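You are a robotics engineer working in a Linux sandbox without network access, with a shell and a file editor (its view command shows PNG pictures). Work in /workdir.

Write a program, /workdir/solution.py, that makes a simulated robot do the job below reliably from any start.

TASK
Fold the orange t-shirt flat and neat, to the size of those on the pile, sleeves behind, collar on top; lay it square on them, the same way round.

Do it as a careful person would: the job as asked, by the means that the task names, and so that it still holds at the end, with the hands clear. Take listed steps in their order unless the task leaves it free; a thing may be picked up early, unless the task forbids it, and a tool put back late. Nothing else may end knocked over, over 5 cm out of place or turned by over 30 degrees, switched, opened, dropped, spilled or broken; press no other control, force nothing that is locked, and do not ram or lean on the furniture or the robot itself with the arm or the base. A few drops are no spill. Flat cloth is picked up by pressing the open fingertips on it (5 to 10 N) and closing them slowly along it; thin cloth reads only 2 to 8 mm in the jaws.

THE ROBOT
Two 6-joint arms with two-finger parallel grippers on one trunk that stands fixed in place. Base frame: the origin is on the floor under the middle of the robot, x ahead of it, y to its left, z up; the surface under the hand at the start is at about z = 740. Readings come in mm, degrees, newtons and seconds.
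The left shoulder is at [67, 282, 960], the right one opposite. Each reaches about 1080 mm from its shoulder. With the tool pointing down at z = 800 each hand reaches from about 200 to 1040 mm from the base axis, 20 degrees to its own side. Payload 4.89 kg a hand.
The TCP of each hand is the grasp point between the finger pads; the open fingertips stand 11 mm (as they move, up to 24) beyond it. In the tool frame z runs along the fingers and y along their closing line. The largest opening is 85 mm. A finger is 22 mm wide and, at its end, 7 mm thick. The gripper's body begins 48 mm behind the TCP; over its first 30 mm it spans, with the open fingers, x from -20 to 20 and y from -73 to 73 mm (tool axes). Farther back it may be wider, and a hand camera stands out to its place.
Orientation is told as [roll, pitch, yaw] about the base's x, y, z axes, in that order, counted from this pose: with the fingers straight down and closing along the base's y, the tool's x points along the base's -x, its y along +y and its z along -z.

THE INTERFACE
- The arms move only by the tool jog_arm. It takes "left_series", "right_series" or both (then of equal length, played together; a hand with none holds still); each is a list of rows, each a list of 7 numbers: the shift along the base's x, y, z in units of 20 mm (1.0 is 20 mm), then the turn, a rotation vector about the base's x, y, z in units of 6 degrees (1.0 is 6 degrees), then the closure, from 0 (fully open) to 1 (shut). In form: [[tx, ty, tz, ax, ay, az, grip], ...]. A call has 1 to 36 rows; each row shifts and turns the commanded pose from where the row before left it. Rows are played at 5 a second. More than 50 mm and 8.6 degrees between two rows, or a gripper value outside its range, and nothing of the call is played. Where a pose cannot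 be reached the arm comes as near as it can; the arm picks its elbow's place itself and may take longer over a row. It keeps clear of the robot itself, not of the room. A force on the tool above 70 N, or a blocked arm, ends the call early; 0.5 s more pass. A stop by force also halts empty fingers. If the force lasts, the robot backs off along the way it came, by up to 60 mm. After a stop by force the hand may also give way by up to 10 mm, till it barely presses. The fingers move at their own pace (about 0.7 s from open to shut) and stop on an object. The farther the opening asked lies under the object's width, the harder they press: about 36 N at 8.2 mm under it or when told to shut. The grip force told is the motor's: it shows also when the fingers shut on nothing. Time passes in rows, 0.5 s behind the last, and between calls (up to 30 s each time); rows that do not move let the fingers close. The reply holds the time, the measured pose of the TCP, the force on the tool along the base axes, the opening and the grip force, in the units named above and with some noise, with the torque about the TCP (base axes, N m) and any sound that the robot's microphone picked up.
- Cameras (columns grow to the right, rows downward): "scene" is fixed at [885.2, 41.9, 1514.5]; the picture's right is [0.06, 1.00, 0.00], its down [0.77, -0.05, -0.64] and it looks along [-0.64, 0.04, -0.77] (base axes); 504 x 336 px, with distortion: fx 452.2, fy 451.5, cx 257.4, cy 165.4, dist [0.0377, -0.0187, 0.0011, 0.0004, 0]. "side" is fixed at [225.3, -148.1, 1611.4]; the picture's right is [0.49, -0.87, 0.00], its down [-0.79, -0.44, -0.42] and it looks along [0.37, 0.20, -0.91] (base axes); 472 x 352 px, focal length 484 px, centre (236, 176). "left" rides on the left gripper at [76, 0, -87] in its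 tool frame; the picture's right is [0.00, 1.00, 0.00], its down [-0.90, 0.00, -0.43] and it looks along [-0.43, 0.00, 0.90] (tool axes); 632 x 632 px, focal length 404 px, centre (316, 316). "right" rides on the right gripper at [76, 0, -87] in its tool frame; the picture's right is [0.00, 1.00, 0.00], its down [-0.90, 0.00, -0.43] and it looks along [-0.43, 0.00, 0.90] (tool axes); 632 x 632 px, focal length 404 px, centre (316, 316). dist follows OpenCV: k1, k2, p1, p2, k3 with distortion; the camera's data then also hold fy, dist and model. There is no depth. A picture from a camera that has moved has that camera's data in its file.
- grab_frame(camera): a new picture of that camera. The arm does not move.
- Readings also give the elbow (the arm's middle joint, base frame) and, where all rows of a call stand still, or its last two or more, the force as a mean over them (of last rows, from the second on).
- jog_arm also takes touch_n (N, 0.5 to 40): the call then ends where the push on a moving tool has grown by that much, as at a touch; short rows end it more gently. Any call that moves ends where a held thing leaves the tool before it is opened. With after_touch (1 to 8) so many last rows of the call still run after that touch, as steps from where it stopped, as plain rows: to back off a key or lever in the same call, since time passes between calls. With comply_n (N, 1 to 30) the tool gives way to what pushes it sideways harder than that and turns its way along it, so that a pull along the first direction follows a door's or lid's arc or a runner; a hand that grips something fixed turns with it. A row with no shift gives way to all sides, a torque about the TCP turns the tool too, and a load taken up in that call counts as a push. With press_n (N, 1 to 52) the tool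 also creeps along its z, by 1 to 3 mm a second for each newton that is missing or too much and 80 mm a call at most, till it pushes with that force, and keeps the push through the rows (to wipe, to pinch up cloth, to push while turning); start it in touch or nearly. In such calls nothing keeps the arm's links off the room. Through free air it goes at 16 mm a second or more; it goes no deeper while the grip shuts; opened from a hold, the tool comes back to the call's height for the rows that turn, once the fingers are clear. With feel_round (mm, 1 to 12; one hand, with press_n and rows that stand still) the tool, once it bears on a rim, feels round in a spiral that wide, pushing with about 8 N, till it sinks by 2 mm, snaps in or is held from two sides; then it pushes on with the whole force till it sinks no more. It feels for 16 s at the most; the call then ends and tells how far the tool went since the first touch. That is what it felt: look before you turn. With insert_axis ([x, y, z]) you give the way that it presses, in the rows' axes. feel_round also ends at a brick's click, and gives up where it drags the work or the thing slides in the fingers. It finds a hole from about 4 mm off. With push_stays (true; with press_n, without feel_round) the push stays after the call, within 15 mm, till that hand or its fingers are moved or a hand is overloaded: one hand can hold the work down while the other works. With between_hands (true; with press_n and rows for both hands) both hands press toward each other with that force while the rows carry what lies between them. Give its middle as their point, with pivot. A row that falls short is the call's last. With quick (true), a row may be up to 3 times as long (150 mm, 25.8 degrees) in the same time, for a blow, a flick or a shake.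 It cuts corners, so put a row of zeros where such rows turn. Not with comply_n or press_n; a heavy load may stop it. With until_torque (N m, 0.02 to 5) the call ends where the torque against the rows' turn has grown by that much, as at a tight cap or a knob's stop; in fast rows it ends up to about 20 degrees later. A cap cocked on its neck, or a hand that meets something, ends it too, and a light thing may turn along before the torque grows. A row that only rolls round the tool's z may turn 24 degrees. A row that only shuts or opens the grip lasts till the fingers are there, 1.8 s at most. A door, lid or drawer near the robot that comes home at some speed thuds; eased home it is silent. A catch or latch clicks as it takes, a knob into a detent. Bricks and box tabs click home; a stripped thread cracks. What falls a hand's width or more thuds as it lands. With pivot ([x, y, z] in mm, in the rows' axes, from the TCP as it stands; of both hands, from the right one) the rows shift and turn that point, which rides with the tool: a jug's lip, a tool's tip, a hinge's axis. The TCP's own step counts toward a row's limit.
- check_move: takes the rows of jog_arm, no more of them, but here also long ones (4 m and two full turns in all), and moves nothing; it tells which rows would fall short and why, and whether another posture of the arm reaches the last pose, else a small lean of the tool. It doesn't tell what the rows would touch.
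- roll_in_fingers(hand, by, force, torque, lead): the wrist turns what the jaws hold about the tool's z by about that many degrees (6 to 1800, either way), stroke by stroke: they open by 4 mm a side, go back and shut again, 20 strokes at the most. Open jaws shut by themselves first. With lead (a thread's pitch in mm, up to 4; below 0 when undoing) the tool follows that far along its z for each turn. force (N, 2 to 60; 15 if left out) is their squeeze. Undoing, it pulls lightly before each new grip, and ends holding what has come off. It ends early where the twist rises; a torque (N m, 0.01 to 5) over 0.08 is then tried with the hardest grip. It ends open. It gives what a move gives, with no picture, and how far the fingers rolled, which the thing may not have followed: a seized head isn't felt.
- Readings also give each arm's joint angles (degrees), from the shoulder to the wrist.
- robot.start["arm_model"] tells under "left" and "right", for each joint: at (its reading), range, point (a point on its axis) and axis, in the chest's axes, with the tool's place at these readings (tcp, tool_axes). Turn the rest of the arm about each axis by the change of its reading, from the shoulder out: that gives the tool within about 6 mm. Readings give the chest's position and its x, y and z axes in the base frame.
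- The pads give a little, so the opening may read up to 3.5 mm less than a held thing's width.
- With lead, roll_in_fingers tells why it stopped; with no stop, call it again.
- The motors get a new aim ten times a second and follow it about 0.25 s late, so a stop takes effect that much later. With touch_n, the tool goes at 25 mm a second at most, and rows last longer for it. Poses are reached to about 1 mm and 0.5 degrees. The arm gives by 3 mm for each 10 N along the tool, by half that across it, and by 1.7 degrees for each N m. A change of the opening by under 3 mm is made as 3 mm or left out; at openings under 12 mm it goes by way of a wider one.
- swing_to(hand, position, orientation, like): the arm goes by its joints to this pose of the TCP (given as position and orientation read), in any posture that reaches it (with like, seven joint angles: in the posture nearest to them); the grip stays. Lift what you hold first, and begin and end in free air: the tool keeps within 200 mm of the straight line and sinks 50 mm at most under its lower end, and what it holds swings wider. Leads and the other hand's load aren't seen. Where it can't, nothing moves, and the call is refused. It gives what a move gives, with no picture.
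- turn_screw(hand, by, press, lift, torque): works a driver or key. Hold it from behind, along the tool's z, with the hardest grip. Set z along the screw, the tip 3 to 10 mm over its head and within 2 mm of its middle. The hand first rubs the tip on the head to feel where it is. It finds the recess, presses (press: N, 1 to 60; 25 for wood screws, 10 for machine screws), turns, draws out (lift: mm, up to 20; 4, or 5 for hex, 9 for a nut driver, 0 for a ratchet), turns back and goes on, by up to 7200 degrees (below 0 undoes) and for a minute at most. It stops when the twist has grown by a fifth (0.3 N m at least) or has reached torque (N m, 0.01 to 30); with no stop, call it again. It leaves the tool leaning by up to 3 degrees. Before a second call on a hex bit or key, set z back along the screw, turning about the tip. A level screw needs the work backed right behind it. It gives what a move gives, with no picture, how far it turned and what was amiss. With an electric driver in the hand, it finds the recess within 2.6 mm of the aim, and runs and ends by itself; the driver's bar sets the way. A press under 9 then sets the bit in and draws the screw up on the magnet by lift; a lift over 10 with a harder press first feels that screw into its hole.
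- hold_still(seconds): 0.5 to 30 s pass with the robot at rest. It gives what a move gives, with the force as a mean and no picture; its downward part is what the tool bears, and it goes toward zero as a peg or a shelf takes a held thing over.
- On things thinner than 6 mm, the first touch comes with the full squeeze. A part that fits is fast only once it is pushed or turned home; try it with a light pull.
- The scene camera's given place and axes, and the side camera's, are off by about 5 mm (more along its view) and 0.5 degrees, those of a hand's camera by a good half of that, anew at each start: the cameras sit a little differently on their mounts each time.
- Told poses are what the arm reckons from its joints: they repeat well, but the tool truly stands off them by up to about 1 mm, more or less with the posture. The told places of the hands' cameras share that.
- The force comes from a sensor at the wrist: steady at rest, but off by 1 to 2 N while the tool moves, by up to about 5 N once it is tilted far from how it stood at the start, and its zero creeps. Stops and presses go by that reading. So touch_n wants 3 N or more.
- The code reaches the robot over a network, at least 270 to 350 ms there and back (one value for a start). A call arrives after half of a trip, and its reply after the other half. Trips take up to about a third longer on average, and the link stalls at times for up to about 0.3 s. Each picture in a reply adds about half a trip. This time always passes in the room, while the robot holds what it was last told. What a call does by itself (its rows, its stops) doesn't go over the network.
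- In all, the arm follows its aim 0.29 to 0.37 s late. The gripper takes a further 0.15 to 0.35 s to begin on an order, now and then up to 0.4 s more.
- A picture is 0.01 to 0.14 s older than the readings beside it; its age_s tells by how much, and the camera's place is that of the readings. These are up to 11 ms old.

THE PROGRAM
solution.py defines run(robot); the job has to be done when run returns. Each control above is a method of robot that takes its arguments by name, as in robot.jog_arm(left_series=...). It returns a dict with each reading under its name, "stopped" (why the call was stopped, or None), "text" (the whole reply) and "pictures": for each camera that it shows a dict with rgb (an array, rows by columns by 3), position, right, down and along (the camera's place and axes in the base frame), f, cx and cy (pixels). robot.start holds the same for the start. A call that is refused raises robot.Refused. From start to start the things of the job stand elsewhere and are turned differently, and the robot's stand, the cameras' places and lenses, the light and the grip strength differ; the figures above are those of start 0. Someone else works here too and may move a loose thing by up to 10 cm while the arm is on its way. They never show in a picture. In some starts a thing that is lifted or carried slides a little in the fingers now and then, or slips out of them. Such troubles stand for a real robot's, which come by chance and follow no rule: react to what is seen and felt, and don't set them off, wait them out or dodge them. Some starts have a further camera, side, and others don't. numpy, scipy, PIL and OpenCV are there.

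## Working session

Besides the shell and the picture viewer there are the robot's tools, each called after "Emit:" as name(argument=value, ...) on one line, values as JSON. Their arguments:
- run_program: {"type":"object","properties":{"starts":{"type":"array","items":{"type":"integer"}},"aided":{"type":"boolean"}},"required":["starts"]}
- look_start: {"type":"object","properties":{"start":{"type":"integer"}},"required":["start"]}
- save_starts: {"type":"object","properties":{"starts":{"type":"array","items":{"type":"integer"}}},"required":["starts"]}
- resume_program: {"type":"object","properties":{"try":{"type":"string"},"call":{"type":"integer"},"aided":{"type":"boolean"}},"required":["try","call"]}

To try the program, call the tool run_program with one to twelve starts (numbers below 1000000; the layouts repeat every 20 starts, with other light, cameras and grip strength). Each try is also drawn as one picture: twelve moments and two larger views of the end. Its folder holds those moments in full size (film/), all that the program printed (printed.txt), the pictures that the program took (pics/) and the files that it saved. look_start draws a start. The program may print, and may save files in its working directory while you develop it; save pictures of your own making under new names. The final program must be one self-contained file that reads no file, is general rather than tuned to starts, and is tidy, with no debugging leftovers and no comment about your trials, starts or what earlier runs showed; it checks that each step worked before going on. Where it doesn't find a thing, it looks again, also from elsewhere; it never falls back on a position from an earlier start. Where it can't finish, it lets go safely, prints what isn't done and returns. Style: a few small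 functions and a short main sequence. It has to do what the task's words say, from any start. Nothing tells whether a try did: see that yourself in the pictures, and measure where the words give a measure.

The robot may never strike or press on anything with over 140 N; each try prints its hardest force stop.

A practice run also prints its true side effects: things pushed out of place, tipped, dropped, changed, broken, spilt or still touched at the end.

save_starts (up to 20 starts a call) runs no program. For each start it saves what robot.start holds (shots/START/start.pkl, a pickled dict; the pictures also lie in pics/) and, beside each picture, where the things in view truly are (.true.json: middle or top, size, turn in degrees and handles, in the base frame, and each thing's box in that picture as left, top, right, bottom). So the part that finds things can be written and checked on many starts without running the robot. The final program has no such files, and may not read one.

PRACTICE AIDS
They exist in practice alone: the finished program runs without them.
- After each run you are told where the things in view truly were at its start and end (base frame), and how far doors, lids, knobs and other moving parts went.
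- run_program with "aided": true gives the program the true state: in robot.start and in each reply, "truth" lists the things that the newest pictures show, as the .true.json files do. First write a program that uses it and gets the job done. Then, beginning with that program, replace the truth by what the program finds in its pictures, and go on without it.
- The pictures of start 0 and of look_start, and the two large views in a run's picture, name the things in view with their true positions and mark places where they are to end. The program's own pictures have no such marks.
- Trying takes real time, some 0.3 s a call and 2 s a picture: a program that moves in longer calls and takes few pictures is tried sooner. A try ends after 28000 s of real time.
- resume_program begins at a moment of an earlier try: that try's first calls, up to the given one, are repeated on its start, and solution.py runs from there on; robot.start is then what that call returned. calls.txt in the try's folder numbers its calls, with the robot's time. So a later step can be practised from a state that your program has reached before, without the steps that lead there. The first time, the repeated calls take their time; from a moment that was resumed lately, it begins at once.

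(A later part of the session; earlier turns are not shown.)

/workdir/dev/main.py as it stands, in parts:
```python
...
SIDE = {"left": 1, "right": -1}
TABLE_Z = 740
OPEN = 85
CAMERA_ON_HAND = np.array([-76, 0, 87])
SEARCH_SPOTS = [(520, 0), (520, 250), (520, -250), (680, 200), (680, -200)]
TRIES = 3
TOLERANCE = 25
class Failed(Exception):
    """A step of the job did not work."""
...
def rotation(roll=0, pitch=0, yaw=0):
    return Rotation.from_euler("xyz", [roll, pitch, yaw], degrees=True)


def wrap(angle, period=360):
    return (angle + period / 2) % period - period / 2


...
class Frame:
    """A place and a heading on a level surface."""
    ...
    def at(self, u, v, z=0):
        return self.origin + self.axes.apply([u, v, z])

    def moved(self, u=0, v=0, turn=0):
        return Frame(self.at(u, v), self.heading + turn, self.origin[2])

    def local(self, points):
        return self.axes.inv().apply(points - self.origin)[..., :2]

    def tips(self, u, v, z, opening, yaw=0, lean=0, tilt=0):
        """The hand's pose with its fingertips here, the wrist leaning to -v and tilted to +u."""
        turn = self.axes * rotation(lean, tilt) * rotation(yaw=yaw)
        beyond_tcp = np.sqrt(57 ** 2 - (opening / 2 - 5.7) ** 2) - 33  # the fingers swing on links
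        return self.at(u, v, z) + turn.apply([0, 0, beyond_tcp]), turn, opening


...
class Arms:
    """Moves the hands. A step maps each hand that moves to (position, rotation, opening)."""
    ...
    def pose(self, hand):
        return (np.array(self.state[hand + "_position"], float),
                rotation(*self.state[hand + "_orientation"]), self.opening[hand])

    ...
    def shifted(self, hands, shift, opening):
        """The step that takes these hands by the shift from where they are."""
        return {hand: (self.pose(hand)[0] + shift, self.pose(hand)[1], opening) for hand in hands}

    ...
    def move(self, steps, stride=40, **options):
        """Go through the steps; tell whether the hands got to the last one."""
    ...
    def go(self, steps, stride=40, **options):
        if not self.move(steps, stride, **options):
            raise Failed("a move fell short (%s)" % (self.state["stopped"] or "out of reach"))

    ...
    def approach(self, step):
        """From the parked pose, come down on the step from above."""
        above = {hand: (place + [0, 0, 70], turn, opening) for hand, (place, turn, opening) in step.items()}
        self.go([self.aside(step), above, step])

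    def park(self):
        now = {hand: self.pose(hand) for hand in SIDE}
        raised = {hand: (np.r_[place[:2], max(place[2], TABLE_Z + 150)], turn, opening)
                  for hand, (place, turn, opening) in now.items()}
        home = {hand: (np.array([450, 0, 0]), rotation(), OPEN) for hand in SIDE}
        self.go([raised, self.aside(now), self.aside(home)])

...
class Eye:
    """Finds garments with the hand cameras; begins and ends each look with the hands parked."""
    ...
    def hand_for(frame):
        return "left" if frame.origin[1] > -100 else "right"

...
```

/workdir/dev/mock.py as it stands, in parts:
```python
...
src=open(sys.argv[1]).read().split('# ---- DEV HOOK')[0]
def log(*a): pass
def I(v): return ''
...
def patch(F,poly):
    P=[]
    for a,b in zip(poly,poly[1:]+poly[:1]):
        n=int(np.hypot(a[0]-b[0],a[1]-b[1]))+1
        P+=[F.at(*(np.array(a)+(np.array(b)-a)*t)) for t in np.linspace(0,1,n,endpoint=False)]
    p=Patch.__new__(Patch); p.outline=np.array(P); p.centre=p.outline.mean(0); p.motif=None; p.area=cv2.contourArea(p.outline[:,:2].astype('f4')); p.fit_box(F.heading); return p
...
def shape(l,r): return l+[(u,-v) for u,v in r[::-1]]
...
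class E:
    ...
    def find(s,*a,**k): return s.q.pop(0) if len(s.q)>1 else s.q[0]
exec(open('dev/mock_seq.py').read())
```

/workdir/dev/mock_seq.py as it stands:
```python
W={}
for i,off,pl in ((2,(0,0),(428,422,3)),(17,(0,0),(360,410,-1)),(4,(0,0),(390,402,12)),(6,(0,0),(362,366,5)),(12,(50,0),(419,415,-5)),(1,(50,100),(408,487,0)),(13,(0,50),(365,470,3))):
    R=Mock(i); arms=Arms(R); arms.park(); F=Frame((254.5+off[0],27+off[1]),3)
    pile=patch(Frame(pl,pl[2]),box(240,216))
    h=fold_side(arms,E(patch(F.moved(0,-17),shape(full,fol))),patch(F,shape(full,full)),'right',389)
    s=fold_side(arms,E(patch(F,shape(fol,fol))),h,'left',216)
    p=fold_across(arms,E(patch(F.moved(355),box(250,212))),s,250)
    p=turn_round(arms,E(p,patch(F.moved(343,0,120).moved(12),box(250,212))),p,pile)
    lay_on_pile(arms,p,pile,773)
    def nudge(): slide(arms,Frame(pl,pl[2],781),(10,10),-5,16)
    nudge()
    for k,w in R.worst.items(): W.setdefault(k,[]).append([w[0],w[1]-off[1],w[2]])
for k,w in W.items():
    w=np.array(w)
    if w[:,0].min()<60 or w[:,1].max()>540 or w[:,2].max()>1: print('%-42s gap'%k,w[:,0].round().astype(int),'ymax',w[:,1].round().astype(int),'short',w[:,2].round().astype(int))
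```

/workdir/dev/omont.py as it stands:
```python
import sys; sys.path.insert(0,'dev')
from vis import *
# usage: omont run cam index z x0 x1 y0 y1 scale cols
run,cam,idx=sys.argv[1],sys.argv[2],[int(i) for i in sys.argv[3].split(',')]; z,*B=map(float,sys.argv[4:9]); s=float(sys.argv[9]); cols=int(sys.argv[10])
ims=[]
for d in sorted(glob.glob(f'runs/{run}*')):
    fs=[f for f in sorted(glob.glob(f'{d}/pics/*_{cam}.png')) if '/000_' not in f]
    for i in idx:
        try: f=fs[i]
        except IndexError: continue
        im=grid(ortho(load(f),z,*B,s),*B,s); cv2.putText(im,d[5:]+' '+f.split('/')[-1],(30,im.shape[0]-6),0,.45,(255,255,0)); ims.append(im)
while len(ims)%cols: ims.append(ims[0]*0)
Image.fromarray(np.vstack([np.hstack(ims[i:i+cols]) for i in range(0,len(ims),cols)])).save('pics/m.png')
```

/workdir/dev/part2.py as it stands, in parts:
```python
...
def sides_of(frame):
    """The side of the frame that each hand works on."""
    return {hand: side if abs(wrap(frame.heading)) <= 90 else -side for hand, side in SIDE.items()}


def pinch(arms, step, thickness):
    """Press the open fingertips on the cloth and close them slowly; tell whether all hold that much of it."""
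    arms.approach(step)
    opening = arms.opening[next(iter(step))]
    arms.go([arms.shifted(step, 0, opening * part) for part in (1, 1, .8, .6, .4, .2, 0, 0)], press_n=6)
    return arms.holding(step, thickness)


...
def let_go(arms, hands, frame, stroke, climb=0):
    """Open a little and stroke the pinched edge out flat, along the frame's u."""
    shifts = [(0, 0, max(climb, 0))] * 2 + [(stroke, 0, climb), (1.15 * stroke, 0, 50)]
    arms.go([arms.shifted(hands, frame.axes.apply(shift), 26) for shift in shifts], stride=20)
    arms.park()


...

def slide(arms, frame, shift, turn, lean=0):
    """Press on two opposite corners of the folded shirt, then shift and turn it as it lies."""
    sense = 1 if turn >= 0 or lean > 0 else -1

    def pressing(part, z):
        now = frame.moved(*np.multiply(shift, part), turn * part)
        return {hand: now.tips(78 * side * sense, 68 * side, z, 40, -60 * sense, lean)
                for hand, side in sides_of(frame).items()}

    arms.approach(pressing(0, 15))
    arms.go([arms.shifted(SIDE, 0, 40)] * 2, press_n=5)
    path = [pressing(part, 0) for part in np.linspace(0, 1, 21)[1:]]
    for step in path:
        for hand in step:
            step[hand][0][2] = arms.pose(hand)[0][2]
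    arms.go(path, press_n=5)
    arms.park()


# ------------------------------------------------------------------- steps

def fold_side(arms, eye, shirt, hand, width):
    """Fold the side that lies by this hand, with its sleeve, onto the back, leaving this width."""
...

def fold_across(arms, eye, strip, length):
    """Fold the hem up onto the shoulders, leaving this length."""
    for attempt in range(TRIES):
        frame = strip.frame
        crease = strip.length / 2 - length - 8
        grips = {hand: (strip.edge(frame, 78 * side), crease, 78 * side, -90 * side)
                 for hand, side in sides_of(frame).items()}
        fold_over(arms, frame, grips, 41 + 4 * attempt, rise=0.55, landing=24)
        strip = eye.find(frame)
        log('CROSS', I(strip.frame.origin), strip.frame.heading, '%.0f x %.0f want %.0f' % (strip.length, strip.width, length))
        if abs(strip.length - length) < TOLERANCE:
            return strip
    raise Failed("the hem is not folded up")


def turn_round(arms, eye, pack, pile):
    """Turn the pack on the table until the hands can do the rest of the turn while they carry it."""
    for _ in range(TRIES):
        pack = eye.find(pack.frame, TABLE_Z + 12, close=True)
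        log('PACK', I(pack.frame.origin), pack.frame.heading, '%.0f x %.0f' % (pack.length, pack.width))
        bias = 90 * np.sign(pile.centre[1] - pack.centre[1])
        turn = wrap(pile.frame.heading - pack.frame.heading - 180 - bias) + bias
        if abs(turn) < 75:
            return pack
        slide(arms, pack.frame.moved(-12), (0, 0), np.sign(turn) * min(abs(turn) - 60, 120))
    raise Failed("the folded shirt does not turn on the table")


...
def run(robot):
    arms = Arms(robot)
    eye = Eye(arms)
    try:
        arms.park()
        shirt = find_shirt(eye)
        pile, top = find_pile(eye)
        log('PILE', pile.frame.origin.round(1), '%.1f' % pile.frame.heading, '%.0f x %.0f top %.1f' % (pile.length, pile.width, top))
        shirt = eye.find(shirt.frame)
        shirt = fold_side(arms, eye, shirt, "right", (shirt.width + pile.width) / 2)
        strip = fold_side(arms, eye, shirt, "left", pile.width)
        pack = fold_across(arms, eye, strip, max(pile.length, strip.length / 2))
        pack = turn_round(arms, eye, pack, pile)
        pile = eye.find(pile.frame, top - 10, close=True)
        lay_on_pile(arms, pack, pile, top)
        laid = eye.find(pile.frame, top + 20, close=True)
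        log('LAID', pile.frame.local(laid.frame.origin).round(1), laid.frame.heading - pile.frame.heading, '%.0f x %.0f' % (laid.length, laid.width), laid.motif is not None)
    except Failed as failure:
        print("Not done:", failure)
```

```bash
cd /workdir && python3 - <<'E'
s=open('dev/part2.py').read()
a=s.index('def slide('); b=s.index('# ------------------------------------------------------------------- steps')
s=s[:a]+'''def slide(arms, frame, spots, shift=(0, 0), turn=0, lean=0):
    """Press on the garment at each hand's (u, v, yaw), then shift and turn it as it lies."""
    def pressing(part):
        now = frame.moved(*np.multiply(shift, part), turn * part)
        return {hand: now.tips(u, v, 15, 40, yaw, lean) for hand, (u, v, yaw) in spots.items()}

    arms.approach(pressing(0))
    arms.go([arms.shifted(spots, 0, 40)] * 2, press_n=5)
    count = 2 + int(max(np.linalg.norm(shift) / 12, abs(turn) / 6))
    path = [pressing(part) for part in np.linspace(0, 1, count)[1:]]
    arms.go([{hand: (np.r_[place[:2], arms.pose(hand)[0][2]], *rest) for hand, (place, *rest) in step.items()}
             for step in path], press_n=5)
    arms.park()


'''+s[b:]
s=s.replace('''def fold_across(''','''def draw_closer(arms, eye, shirt, hand):
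    """Draw the half-folded shirt to this hand's side, by its fold, until the hand reaches the other sleeve."""
    side = sides_of(shirt.frame)[hand]
    other = "left" if hand == "right" else "right"
    for _ in range(TRIES):
        cuff = shirt.outline[(side * shirt.frame.local(shirt.outline)[:, 1]).argmin()]
        ahead, across = abs(cuff[:2] - SHOULDER * [1, SIDE[hand]])
        excess = across - np.sqrt(max(REACH ** 2 - ahead ** 2, 0))
        log('EXCESS', excess)
        if excess < 10:
            return shirt
        yaw = wrap(shirt.frame.heading, 180) - shirt.frame.heading
        u, v = side * SIDE[hand] * (shirt.length / 2 - 80), side * (shirt.width / 2 - 40)
        slide(arms, shirt.frame.moved(-12), {hand: (-u, v, yaw), other: (u, v, yaw)}, (0, side * min(excess + 10, 170)))
        shirt = eye.find(shirt.frame.moved(v=side * excess))
    raise Failed("the second sleeve stays out of reach")


def fold_across(''')
s=s.replace('''        strip = fold_side(arms, eye, shirt, "left"''','''        shirt = draw_closer(arms, eye, shirt, "right")
        strip = fold_side(arms, eye, shirt, "left"''')
open('dev/part2.py','w').write(s)
s=open('dev/main.py').read()
s=s.replace('OPEN = 85\n','OPEN = 85\nSHOULDER = np.array([67, 282])\nREACH = 810  # from the shoulder, with the fingers straight down on the table\n')
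open('dev/main.py','w').write(s)
s=open('dev/mock_seq.py').read()
s=s.replace("    s=fold_side(","    d={(0,0):0,(50,0):50,(0,50):60,(50,100):150}[off]; F=F.moved(0,-d)\n    h=draw_closer(arms,E(patch(F.moved(0,-17),shape(full,fol))),h,'right')\n    s=fold_side(")
s=s.replace("(10,10),-5,16)","{h:(0,78*s,-90*s) for h,s in SIDE.items()},(10,10),-5,16)")
open('dev/mock_seq.py','w').write(s)
E
sed -i 's/^def log(\*a): pass/def log(*a):\n    if a[0]=="EXCESS": print(*a)/' dev/mock.py
cat dev/main.py dev/part2.py dev/hook.py > solution.py; python3 dev/mock.py solution.py
```

```text
EXCESS -1.1416498950430878Traceback (most recent call last):
  File "/workdir/dev/mock.py", line 38, in <module>
    exec(open('dev/mock_seq.py').read())
    ~~~~^^^^^^^^^^^^^^^^^^^^^^^^^^^^^^^^
  File "<string>", line 10, in <module>
  File "<string>", line 402, in turn_round
  File "<string>", line 328, in slide
  File "<string>", line 325, in pressing
TypeError: Value after * must be an iterable, not numpy.float64
```

```bash
cd /workdir && python3 - <<'E'
s=open('dev/part2.py').read()
s=s.replace('''        slide(arms, pack.frame.moved(-12), (0, 0), np.sign(turn) * min(abs(turn) - 60, 120))
''','''        sense = np.sign(turn)
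        corners = {hand: (78 * side * sense, 68 * side, wrap(pack.frame.heading, 180) - pack.frame.heading - 60 * sense)
                   for hand, side in sides_of(pack.frame).items()}
        slide(arms, pack.frame.moved(-12), corners, turn=sense * min(abs(turn) - 60, 120))
        pack.frame = pack.frame.moved(turn=sense * min(abs(turn) - 60, 120))
''')
open('dev/part2.py','w').write(s)
E
cat dev/main.py dev/part2.py dev/hook.py > solution.py; python3 dev/mock.py solution.py
```

```text
EXCESS -1.1416498950430878
EXCESS -1.1416498950430878
EXCESS -1.1416498950430878
EXCESS -1.1416498950430878
EXCESS 49.55811555400953
EXCESS 2.5385913791659505
EXCESS 149.55811555400953
EXCESS 8.585636754520237
EXCESS 48.85835010495691
EXCESS -8.128017857972395
park                                       gap [406 406 350 406 406 403 396] ymax [537 568 504 529 493 521 535] short [0 0 0 0 0 0 0]
slide/turn_round                           gap [56 63 56 56 60 51 54] ymax [482 482 482 482 482 382 432] short [0 0 0 0 0 0 0]
park/slide/turn_round                      gap [56 63 56 56 60 51 54] ymax [482 482 482 482 482 382 432] short [0 0 0 0 0 0 0]
approach/pinch/lay_on_pile                 gap [50 50 50 50 57 57 52] ymax [482 482 482 482 482 382 432] short [0 0 0 0 0 0 0]
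pinch/lay_on_pile                          gap [50 50 50 50 57 57 52] ymax [482 482 482 482 482 382 432] short [0 0 0 0 0 0 0]
carry/lay_on_pile                          gap [54 40 51 54 42 28 27] ymax [577 558 566 535 566 525 561] short [0 0 0 0 0 0 0]
let_go/lay_on_pile                         gap [59 54 65 64 53 45 47] ymax [585 565 580 543 568 525 564] short [0 0 0 0 0 0 0]
park/let_go/lay_on_pile                    gap [61 58 65 65 57 51 53] ymax [585 565 580 543 568 525 564] short [0 0 0 0 0 0 0]
approach/slide/nudge                       gap [57 49 64 63 49 39 41] ymax [567 549 549 525 561 526 559] short [0 0 0 0 0 0 0]
slide/nudge                                gap [51 41 60 58 41 30 32] ymax [575 558 557 532 569 535 569] short [0 0 0 0 0 0 0]
park/slide/nudge                           gap [51 41 60 58 41 30 32] ymax [575 558 557 532 569 535 569] short [0 0 0 0 0 0 0]
```

Emit:
run_program(starts=[21,22,24,25], aided=true)

```text
start 21: the program ran to its end; ended at 216 s after 69 calls; force stops 0; side effects: none; picture: runs/012_start21/film.png
truly, at the start (base frame, mm): orange t-shirt middle [564.0, 141.0, 742.0], its own corners (two of the hem, then the upper outer ends) [[314.0, -55.0, 742.0], [295.0, 309.0, 743.0], [676.0, 422.0, 743.0], [705.0, -127.0, 743.0]], the middle of its top edge [788.0, 153.0, 742.0], 100% lying open; player knob middle [640.0, -205.0, 748.0], turned -90.0 degrees; player knob middle [710.0, -200.0, 748.0], turned -90.0 degrees; motor pulley middle [620.0, -265.0, 748.0], turned -90.0 degrees; idler wheel middle [615.0, -327.0, 746.0], turned -90.0 degrees; small platter middle [755.0, -335.0, 746.0], turned -80.0 degrees; folded orange t-shirt middle [408.0, 487.0, 771.0], turned -90.0 degrees;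 single adapter middle [610.0, -400.0, 746.0], turned -90.0 degrees; folded orange t-shirt middle [417.0, 490.0, 750.0], turned -93.0 degrees
truly, at the end (base frame, mm): orange t-shirt middle [575.0, -5.0, 744.0], its own corners (two of the hem, then the upper outer ends) [[322.0, -76.0, 754.0], [318.0, 155.0, 742.0], [708.0, 241.0, 742.0], [693.0, -21.0, 766.0]], the middle of its top edge [795.0, -37.0, 742.0], 82% lying open; motor pulley middle [620.0, -265.0, 748.0], turned -90.0 degrees; idler wheel middle [615.0, -327.0, 746.0], turned -90.0 degrees; player knob middle [640.0, -205.0, 748.0], turned -90.0 degrees; folded orange t-shirt middle [408.0, 487.0, 771.0], turned -90.0 degrees; single adapter middle [610.0, -400.0, 746.0], turned -90.0 degrees; folded orange t-shirt middle [417.0, 490.0, 750.0], turned -93.0 degrees; player knob middle [710.0, -200.0, 748.0], turned -90.0 degrees; small platter middle [755.0, -335.0, 746.0], turned -80.0 degrees
Not done: the second sleeve stays out of reach

start 22: the program ran to its end; ended at 306 s after 85 calls; force stops 0; side effects: none; picture: runs/012_start22/film.png
truly, at the start (base frame, mm): orange t-shirt middle [514.0, 40.0, 742.0], its own corners (two of the hem, then the upper outer ends) [[264.0, -155.0, 742.0], [245.0, 209.0, 743.0], [626.0, 321.0, 743.0], [655.0, -227.0, 743.0]], the middle of its top edge [738.0, 52.0, 742.0], 100% lying open; player knob middle [590.0, -305.0, 748.0], turned -90.0 degrees; player knob middle [660.0, -300.0, 748.0], turned -90.0 degrees; motor pulley middle [570.0, -365.0, 748.0], turned -90.0 degrees; idler wheel middle [565.0, -427.0, 746.0], turned -90.0 degrees; small platter middle [705.0, -435.0, 746.0], turned -80.0 degrees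; folded orange t-shirt middle [428.0, 422.0, 771.0], turned -87.0 degrees; folded orange t-shirt middle [438.0, 428.0, 750.0], turned -90.0 degrees
truly, at the end (base frame, mm): orange t-shirt middle [415.0, 399.0, 799.0], its own corners (two of the hem, then the upper outer ends) [[540.0, 487.0, 799.0], [537.0, 391.0, 803.0], [441.0, 475.0, 803.0], [440.0, 373.0, 795.0]], the middle of its top edge [455.0, 320.0, 804.0], 28% lying open; folded orange t-shirt middle [428.0, 422.0, 771.0], turned -87.0 degrees; player knob middle [590.0, -305.0, 748.0], turned -90.0 degrees; motor pulley middle [570.0, -365.0, 748.0], turned -90.0 degrees; folded orange t-shirt middle [438.0, 428.0, 750.0], turned -90.0 degrees; idler wheel middle [565.0, -427.0, 746.0], turned -90.0 degrees; player knob middle [660.0, -300.0, 748.0], turned -90.0 degrees; single adapter middle [560.0, -500.0, 746.0], turned -90.0 degrees; small platter middle [705.0, -435.0, 746.0], turned -80.0 degrees

start 24: the program ran to its end; ended at 255 s after 75 calls; force stops 0; side effects: none; picture: runs/012_start24/film.png
truly, at the start (base frame, mm): orange t-shirt middle [514.0, 40.0, 742.0], its own corners (two of the hem, then the upper outer ends) [[264.0, -155.0, 742.0], [245.0, 209.0, 743.0], [626.0, 321.0, 743.0], [655.0, -227.0, 743.0]], the middle of its top edge [738.0, 52.0, 742.0], 100% lying open; player knob middle [590.0, -305.0, 748.0], turned -90.0 degrees; folded orange t-shirt middle [390.0, 402.0, 771.0], turned -78.0 degrees; player knob middle [660.0, -300.0, 748.0], turned -90.0 degrees; folded orange t-shirt middle [401.0, 414.0, 750.0], turned -81.0 degrees; motor pulley middle [570.0, -365.0, 748.0], turned -90.0 degrees; idler wheel middle [565.0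, -427.0, 746.0], turned -90.0 degrees
truly, at the end (base frame, mm): orange t-shirt middle [593.0, 1.0, 751.0], its own corners (two of the hem, then the upper outer ends) [[594.0, 125.0, 752.0], [500.0, 76.0, 746.0], [597.0, 35.0, 760.0], [541.0, 6.0, 746.0]], the middle of its top edge [542.0, 121.0, 742.0], 31% lying open; player knob middle [590.0, -305.0, 748.0], turned -90.0 degrees; player knob middle [660.0, -300.0, 748.0], turned -90.0 degrees; motor pulley middle [570.0, -365.0, 748.0], turned -90.0 degrees; idler wheel middle [565.0, -427.0, 746.0], turned -90.0 degrees; folded orange t-shirt middle [390.0, 402.0, 771.0], turned -78.0 degrees
Not done: a move fell short (stopped in row 25 (left hand): the arm was blocked (arm near the other arm); the commanded pose is now the measured one)

start 25: the program ran to its end; ended at 202 s after 66 calls; force stops 0; side effects: none; picture: runs/012_start25/film.png
truly, at the start (base frame, mm): orange t-shirt middle [564.0, 41.0, 742.0], its own corners (two of the hem, then the upper outer ends) [[314.0, -155.0, 742.0], [295.0, 209.0, 743.0], [676.0, 322.0, 743.0], [705.0, -227.0, 743.0]], the middle of its top edge [788.0, 53.0, 742.0], 100% lying open; player knob middle [640.0, -305.0, 748.0], turned -90.0 degrees; player knob middle [710.0, -300.0, 748.0], turned -90.0 degrees; motor pulley middle [620.0, -365.0, 748.0], turned -90.0 degrees; folded orange t-shirt middle [408.0, 360.0, 771.0], turned -92.0 degrees; folded orange t-shirt middle [417.0, 362.0, 750.0], turned -94.0 degrees; idler wheel middle [615.0, -427.0, 746.0], turned -90.0 degrees; small platter middle [755.0, -435.0, 746.0], turned -80.0 degrees
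truly, at the end (base frame, mm): orange t-shirt middle [566.0, 10.0, 744.0], its own corners (two of the hem, then the upper outer ends) [[314.0, -111.0, 754.0], [303.0, 161.0, 742.0], [689.0, 264.0, 742.0], [689.0, 8.0, 756.0]], the middle of its top edge [788.0, -10.0, 742.0], 85% lying open; folded orange t-shirt middle [408.0, 360.0, 771.0], turned -92.0 degrees; folded orange t-shirt middle [417.0, 362.0, 750.0], turned -94.0 degrees; player knob middle [640.0, -305.0, 748.0], turned -90.0 degrees; motor pulley middle [620.0, -365.0, 748.0], turned -90.0 degrees; idler wheel middle [615.0, -427.0, 746.0], turned -90.0 degrees; player knob middle [710.0, -300.0, 748.0], turned -90.0 degrees; single adapter middle [610.0, -500.0, 746.0], turned -90.0 degrees; small platter middle [755.0, -435.0, 746.0], turned -80.0 degrees
Not done: the second sleeve stays out of reach
```

```bash
cd /workdir; cat > dev/rep.sh <<'E'
for d in runs/$1*; do echo "== $d"; grep -E '^[A-Z]|STOP' $d/log.txt | cut -c1-250; grep -E '^[0-9]+ (pinch|carry)' $d/log.txt | grep -oE ' (pinch|carry)|w[0-9.]+' | tr '\n' ' '; echo; grep truth $d/log.txt | tail -1 | sed 's/.*truth//'; done
E
bash dev/rep.sh 012
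```

```text
== runs/012_start21
PILE [408.3 486.4 740. ] -1.1 244 x 218 top 765.6
SIDE right (548 208 740) 2.5 500 x 388 want 389
EXCESS 146.2928765339842
EXCESS 40.62051334317948
EXCESS 23.890409567470897
PRINT Not done: the second sleeve stays out of reach
 pinch w3.1 w3.1  carry w3.1 w3.1 
 c (575 -5 744) top 766.0 own (322 -76 754) (318 155 742) (708 241 742) (693 -21 766) neck (795 -37 742)
== runs/012_start22
PILE [428.1 420.  740. ] 1.9 240 x 216 top 772.9
SIDE right (497 105 740) 3.25 500 x 390 want 388
EXCESS -4.204309887962268
SIDE left (503 28 740) 3.0 499 x 217 want 216
CROSS (608 34 740) 3.75 260 x 219 want 250
PACK (606 31 740) 3.75 263 x 218
PACK (585 38 740) 119.94004578266106 261 x 222
LAID [-4.7 -6.4] 6.0 267 x 228 False
 pinch w3.2 w3.6  carry w3.2 w3.6  pinch w6.8 w3.2  carry w3.2 w3.2  pinch w7.6 w4.3  carry w3.6 w4.0  pinch w4.9 w8.8  carry w4.9 w7.6 
 c (415 399 799) top 862.0 own (540 487 799) (537 391 803) (441 475 803) (440 373 795) neck (455 320 804)
== runs/012_start24
PILE [389.1 402.6 740. ] 10.9 241 x 216 top 771.6
SIDE right (498 106 740) 3.25 501 x 392 want 389
EXCESS -0.6357352325875354
SIDE left (503 10 740) -3.0 498 x 223 want 216
CROSS (607 2 740) -2.75 261 x 225 want 249
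PACK (604 2 740) -2.25 262 x 223
PACK (586 15 740) 115.75 261 x 223
75 approach/slide t=255.2 r=785 l (687 25 877) (-0 0 -124) F(-0 -0 -1) w40.5 g0 | r (496 -19 876) (0 -0 -124) F(0 1 -0) w40.5 g0 STOP stopped in row 25 (left hand): the arm was blocked (arm near the other arm); the commanded pose is now the measured 
PRINT Not done: a move fell short (stopped in row 25 (left hand): the arm was blocked (arm near the other arm); the commanded pose is now the measured one)
 pinch w2.8 w3.9  carry w2.8 w3.9  pinch w8.1 w2.1  carry w3.9 w2.1  pinch w6.9 w3.9  carry w3.7 w3.9 
 c (593 1 751) top 775.0 own (594 125 752) (500 76 746) (597 35 760) (541 6 746) neck (542 121 742)
== runs/012_start25
PILE [407.7 359.8 740. ] -2.7 239 x 215 top 774.0
SIDE right (547 107 740) 2.75 501 x 389 want 387
EXCESS 48.31072954031754
EXCESS 29.031763560801437
EXCESS 21.419086966147802
PRINT Not done: the second sleeve stays out of reach
 pinch w4.3 w7.0  carry w3.9 w3.1 
 c (566 10 744) top 760.0 own (314 -111 754) (303 161 742) (689 264 742) (689 8 756) neck (788 -10 742)
```

```bash
cd /workdir && python3 dev/omont.py '012_start2[15]' left -4,-3,-2,-1 743 270 850 -230 430 1.6 4; cp pics/m.png pics/m1.png;  python3 dev/omont.py '012_start2[24]' left -6,-5,-4,-3,-2,-1 743 220 800 -200 340 1.6 6; cp pics/m.png pics/m2.png; grep -E 'slide' runs/012_start25/log.txt | cut -c1-200 | head -8
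```

```text
46 approach/slide t=144.1 r=468 l (713 -42 777) (0 -0 2) F(0 -0 1) w40.6 g0 | r (371 -57 777) (-0 0 3) F(-0 -0 0) w40.6 g0 
47 slide/draw_closer t=145.4 r=479 l (713 -42 773) (0 -0 2) F(1 -1 0) w40.6 g0 | r (372 -57 774) (-0 0 3) F(-0 0 0) w40.6 g0 
48 slide/draw_closer t=147.4 r=495 l (717 -99 766) (0 -0 3) F(0 1 4) w41.0 g1 | r (376 -115 766) (0 0 3) F(0 1 3) w41.0 g0 
49 park/slide t=152.5 r=507 l (449 261 988) (-0 0 0) F(-0 -1 0) w85.0 g0 | r (450 -260 989) (-0 0 -0) F(0 0 -0) w84.6 g0 
53 approach/slide t=164.9 r=518 l (715 -81 778) (0 0 2) F(1 0 1) w40.2 g0 | r (376 -94 776) (-0 0 2) F(-0 0 -0) w40.6 g0 
54 slide/draw_closer t=166.3 r=527 l (715 -81 773) (0 -0 2) F(0 -1 1) w40.2 g0 | r (376 -94 773) (-0 0 2) F(-0 -0 -0) w40.6 g0 
55 slide/draw_closer t=168.1 r=538 l (717 -119 767) (0 0 2) F(0 0 1) w40.2 g0 | r (378 -132 767) (0 0 3) F(-1 0 1) w40.6 g0 
56 park/slide t=173.4 r=549 l (450 259 990) (-0 -0 0) F(1 -1 0) w85.0 g0 | r (450 -261 990) (-0 -0 -0) F(-1 0 0) w84.6 g0 
```

View /workdir/pics/m1.png

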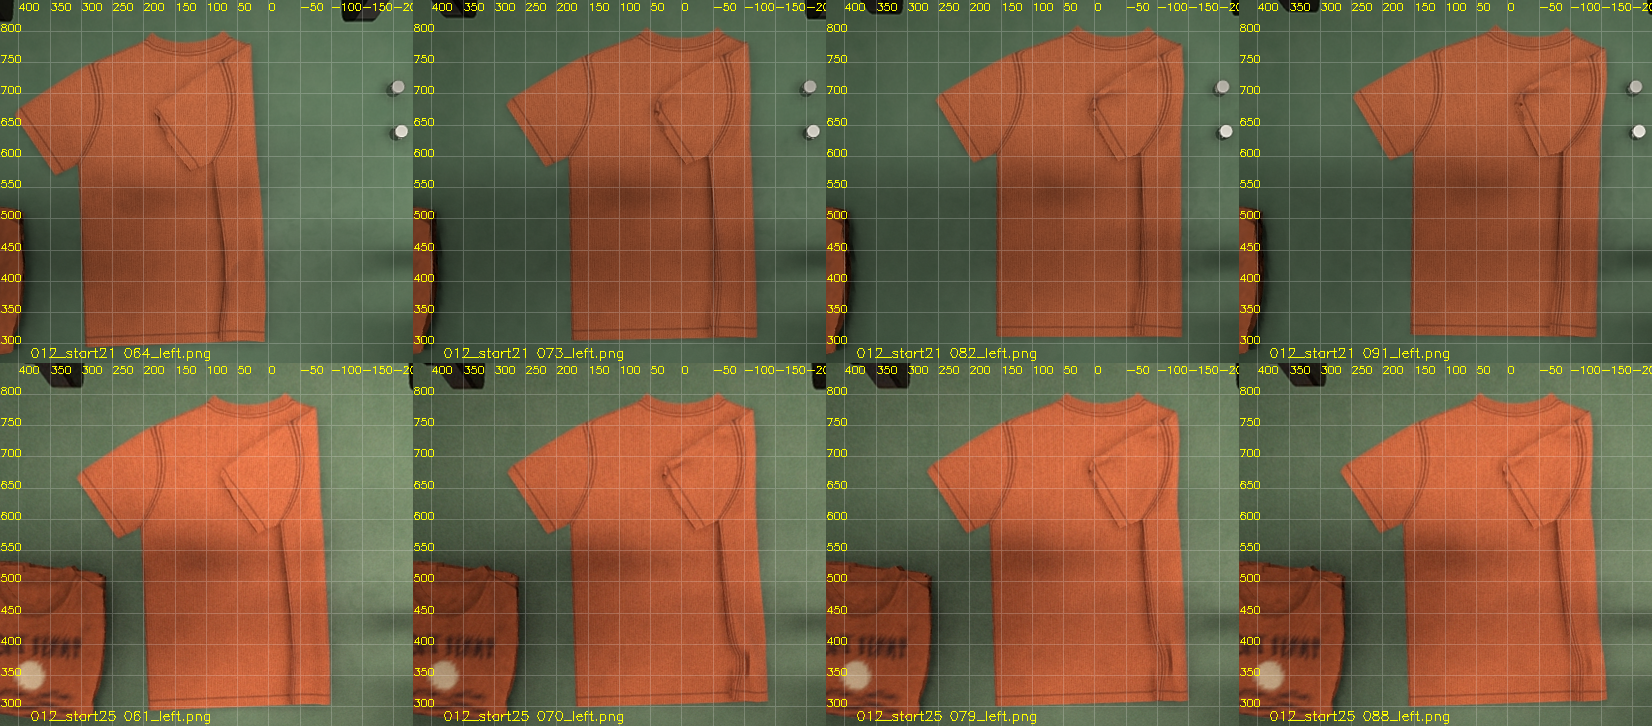

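View /workdir/pics/m2.png

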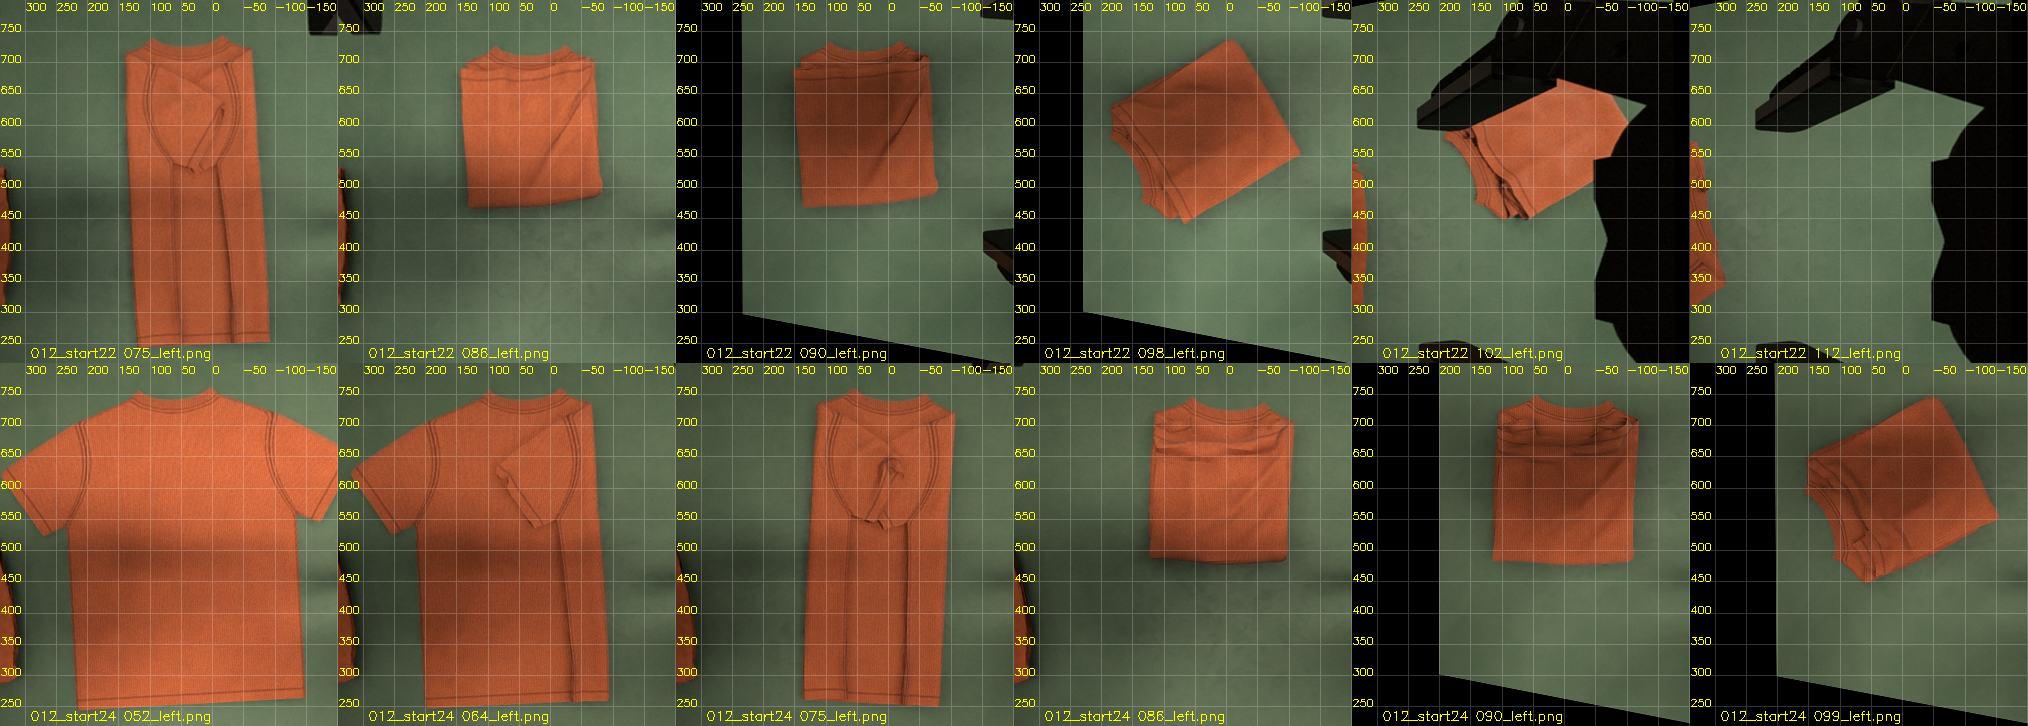

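View /workdir/runs/012_start22/film.png

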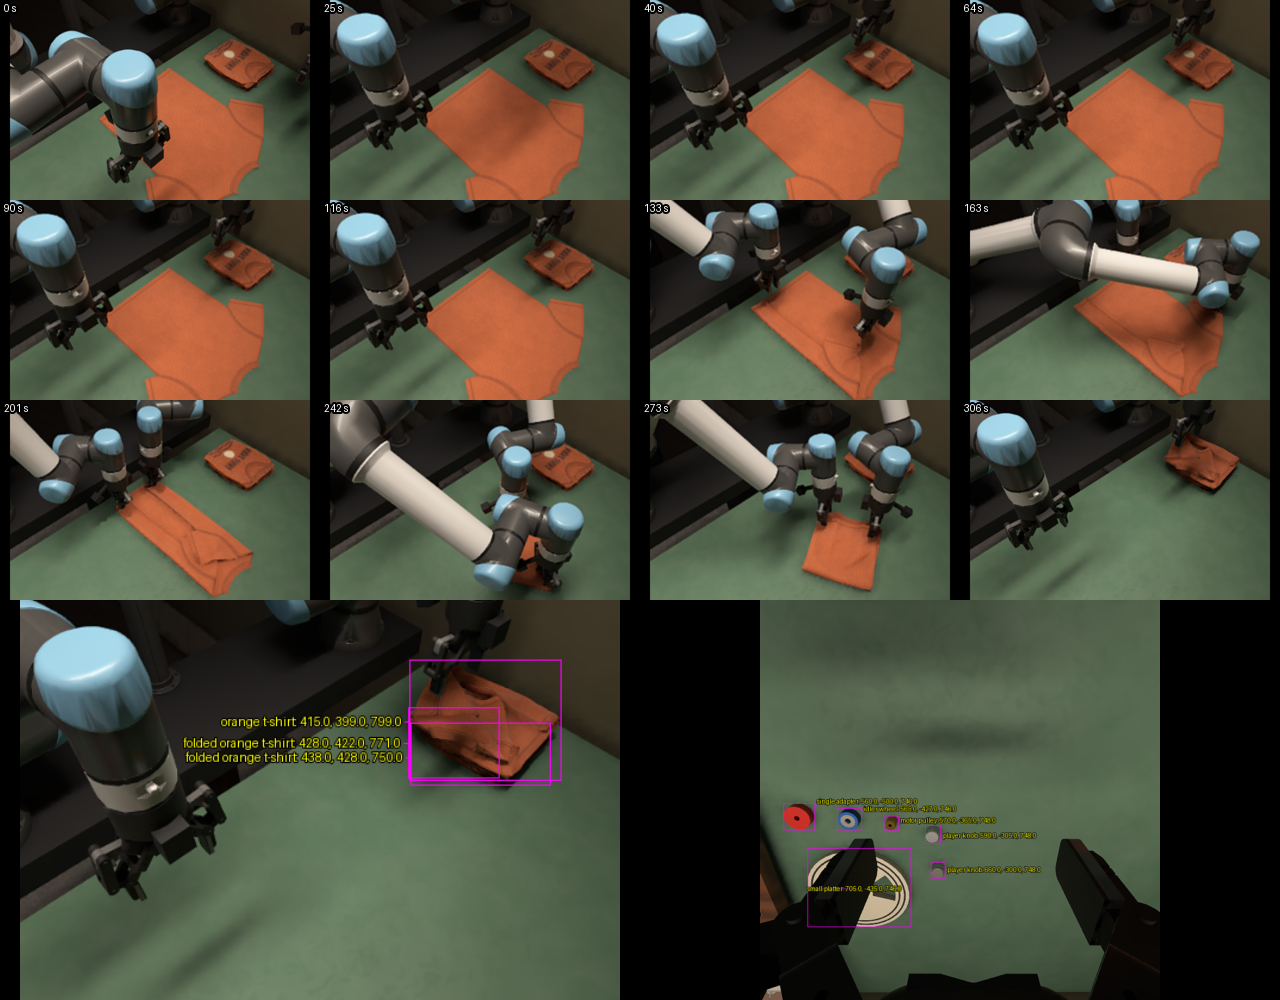

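```bash
cd /workdir && sed -n '/^SIDE left/,$p' runs/012_start22/log.txt | grep -v park | cut -c1-190 | head -24
cat > dev/t1.py <<'E'
def lay2(arms, pack, pile, top, opening=48, bite=42, pics=True):
    source, target = pack.frame, Frame(pile.frame.origin, pile.frame.heading + 180, top)
    sides = sides_of(target)
    outer = Eye.hand_for(target)
    hang = pack.length - 35
    def hands(frame, u, z, opening=0, tilt=0):
        return {hand: frame.tips(u, 78 * side, z, opening, -90 * side, tilt=tilt,
                                 lean=sides[outer] * (16 if frame is target else 0 if hand == outer else 8))
                for hand, side in sides.items()}
    def pic(*c):
        if pics:
            for k in c: arms.robot.grab_frame(camera=k)
    grip = -pack.length / 2 + bite - opening / 2
    lift = [hands(source, grip + hang * (1 - np.cos(t)), 5 + (hang + 10) * np.sin(t))
            for t in np.radians(np.arange(10, 71, 10))] + [hands(source, grip + 165, hang + 85)]
    far = -pile.length / 2
    lay = [hands(target, far - 20, hang + 45, tilt=15), hands(target, far - 15, hang + 15, tilt=15)]
    lay += [hands(target, far + (hang - 5) * np.sin(t), 29 + (hang - 35) * np.cos(t), tilt=30 * np.cos(t) - 15)
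            for t in np.radians(np.arange(10, 91, 10))]
    pinch(arms, hands(source, grip, 25, opening), 3); pic('left','right')
    arms.go(lift); pic('left','right','scene')
    arms.go(lay[:2]); pic('right','scene')
    arms.go(lay[2:6]); pic('right','scene')
    arms.go(lay[6:]); pic('right')
    let_go(arms, SIDE, target, 45)
def views(arms,eye,pile,top):
    laid = eye.find(pile.frame, top + 20, close=True)
    log('LAID', pile.frame.local(laid.frame.origin).round(1), laid.frame.heading - pile.frame.heading, '%.0f x %.0f' % (laid.length, laid.width), laid.motif is not None)
    R=rotation(0,-36,90); cam=pile.frame.at(0,-330,160)
    arms.move([{'right':(np.array([450,-100,980]),rotation(0,0,90),85)},{'right':(cam-R.apply(CAMERA_ON_HAND),R,85)}]); arms.robot.grab_frame(camera='right'); arms.park()
    return laid
def run(robot):
    arms=Arms(robot); eye=Eye(arms); eye.mount_error['left']+=[5.7,1.3,8.4]; arms.park(); top=772.9
    pile=eye.find(Frame((428,420),2),top-10,close=True)
    pack=eye.find(Frame((585,38),120),TABLE_Z+12,close=True)
    lay2(arms,pack,pile,top); views(arms,eye,pile,top)
E
cat dev/main.py dev/part2.py dev/t1.py dev/hook.py > solution.py; sed -i 's/lay_on_pile(arms,p,pile,773)/lay2(arms,p,pile,773,pics=False)/' dev/mock_seq.py; python3 dev/mock.py solution.py | grep lay
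```

```text
SIDE left (503 28 740) 3.0 499 x 217 want 216
57 approach/pinch t=187.4 r=599 l (268 94 774) (-0 0 -87) F(-1 0 1) w47.2 g0 | r (275 -62 774) (-0 0 93) F(0 -0 0) w47.2 g0 
58 pinch/fold_over t=200.7 r=673 l (269 94 768) (0 -0 -87) F(-0 0 6) w7.6 g3 | r (275 -62 768) (-1 0 93) F(-1 0 6) w4.3 g18 
59 carry/fold_over t=205.4 r=699 l (659 115 785) (-0 0 -87) F(-2 0 0) w3.6 g27 | r (669 -41 786) (0 0 93) F(0 -0 1) w4.0 g30 
60 let_go/fold_over t=208.4 r=714 l (716 118 836) (-0 0 -87) F(-1 0 -0) w25.6 g0 | r (727 -38 835) (0 0 93) F(0 -0 -0) w25.9 g0 
62 look/find t=217.3 r=718 l (476 28 1286) (0 5 -0) F(-1 1 -0) w85.1 g0 
63 look/find pic left truth c (591 32 751) top 780.0 own (711 -12 748) (696 79 749) (626 -22 750) (617 82 749) neck (721 33 742)
CROSS (608 34 740) 3.75 260 x 219 want 250
65 look/find t=225.4 r=723 l (608 -24 1100) (-0 11 -90) F(-1 1 0) w85.1 g0 
66 look/find pic left truth c (591 32 751) top 780.0 own (711 -12 748) (696 79 749) (626 -22 750) (617 82 749) neck (721 33 742)
PACK (606 31 740) 3.75 263 x 218
68 approach/slide t=235.7 r=731 l (668 103 778) (-0 -0 -56) F(-1 -1 1) w40.3 g0 | r (521 -43 778) (0 0 -56) F(0 -0 1) w39.6 g0 
69 slide/turn_round t=237.1 r=739 l (668 103 776) (0 -0 -56) F(-0 -0 1) w40.3 g0 | r (521 -42 776) (0 0 -56) F(0 -1 2) w39.6 g0 
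70 slide/turn_round t=242.2 r=775 l (495 61 771) (0 -0 62) F(-0 2 5) w40.3 g0 | r (694 -1 772) (0 0 62) F(-0 -2 4) w40.0 g1 
72 look/find t=250.9 r=787 l (606 -27 1100) (0 11 -90) F(-0 0 -0) w85.1 g0 
73 look/find pic left truth c (594 28 750) top 771.0 own (582 155 748) (504 100 750) (627 83 750) (538 30 747) neck (537 144 742)
PACK (585 38 740) 119.94004578266106 261 x 222
75 look/find t=260.8 r=792 l (429 362 1101) (-0 11 -90) F(0 -0 -1) w85.1 g0 
76 look/find pic left truth c (594 28 750) top 771.0 own (582 155 748) (504 100 750) (627 83 750) (538 30 747) neck (537 144 742)
78 approach/pinch t=273.0 r=800 l (608 153 773) (5 0 -150) F(-2 -0 0) w58.3 g0 | r (472 73 774) (-5 -8 31) F(0 -1 0) w58.3 g0 
79 pinch/lay_on_pile t=279.2 r=848 l (608 152 771) (5 0 -150) F(-1 0 6) w4.9 g30 | r (473 73 772) (-5 -8 31) F(2 -1 7) w8.8 g27 
80 carry/lay_on_pile t=287.1 r=971 l (487 494 822) (-0 16 -88) F(0 0 0) w4.9 g30 | r (493 337 823) (0 -16 92) F(0 -0 3) w7.6 g23 
81 let_go/lay_on_pile t=290.4 r=1019 l (556 496 871) (-0 16 -88) F(-0 -0 -1) w25.6 g0 | r (562 339 871) (0 -16 92) F(-1 -0 -0) w25.6 g0 
83 look/find t=301.3 r=1031 l (428 361 1100) (0 11 -90) F(-1 -0 -0) w85.1 g0 
lay2                                       gap [46 32 45 49 41 27 26] ymax [581 561 570 538 568 525 564] short [0 0 0 0 0 0 0]
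let_go/lay2                                gap [ 51 -21  55  25  38  22 -16] ymax [562 550 542 520 562 525 555] short [0 0 0 0 0 0 0]
park/let_go/lay2                           gap [ 51 -25  53  22  38  20 -31] ymax [555 550 525 531 562 525 553] short [0 0 0 0 0 0 0]
```

Emit:
resume_program(try="012_start22", call=74, aided=true)

```text
start 22: the program ran to its end; ended at 341 s after 31 calls; force stops 0; side effects: none; picture: runs/013_start22/film.png
truly, at the start (base frame, mm): orange t-shirt middle [514.0, 40.0, 742.0], its own corners (two of the hem, then the upper outer ends) [[264.0, -155.0, 742.0], [245.0, 209.0, 743.0], [626.0, 321.0, 743.0], [655.0, -227.0, 743.0]], the middle of its top edge [738.0, 52.0, 742.0], 100% lying open; player knob middle [590.0, -305.0, 748.0], turned -90.0 degrees; player knob middle [660.0, -300.0, 748.0], turned -90.0 degrees; motor pulley middle [570.0, -365.0, 748.0], turned -90.0 degrees; idler wheel middle [565.0, -427.0, 746.0], turned -90.0 degrees; small platter middle [705.0, -435.0, 746.0], turned -80.0 degrees; folded orange t-shirt middle [428.0, 422.0, 771.0], turned -87.0 degrees; folded orange t-shirt middle [438.0, 428.0, 750.0], turned -90.0 degrees
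truly, at the end (base frame, mm): orange t-shirt middle [400.0, 426.0, 788.0], its own corners (two of the hem, then the upper outer ends) [[475.0, 535.0, 753.0], [454.0, 336.0, 792.0], [462.0, 435.0, 789.0], [496.0, 492.0, 785.0]], the middle of its top edge [553.0, 409.0, 782.0], 36% lying open; folded orange t-shirt middle [428.0, 422.0, 771.0], turned -87.0 degrees; player knob middle [590.0, -305.0, 748.0], turned -90.0 degrees; motor pulley middle [570.0, -365.0, 748.0], turned -90.0 degrees; folded orange t-shirt middle [438.0, 428.0, 750.0], turned -90.0 degrees; idler wheel middle [565.0, -427.0, 746.0], turned -90.0 degrees; player knob middle [660.0, -300.0, 748.0], turned -90.0 degrees; single adapter middle [560.0, -500.0, 746.0], turned -90.0 degrees; small platter middle [705.0, -435.0, 746.0], turned -80.0 degrees
```

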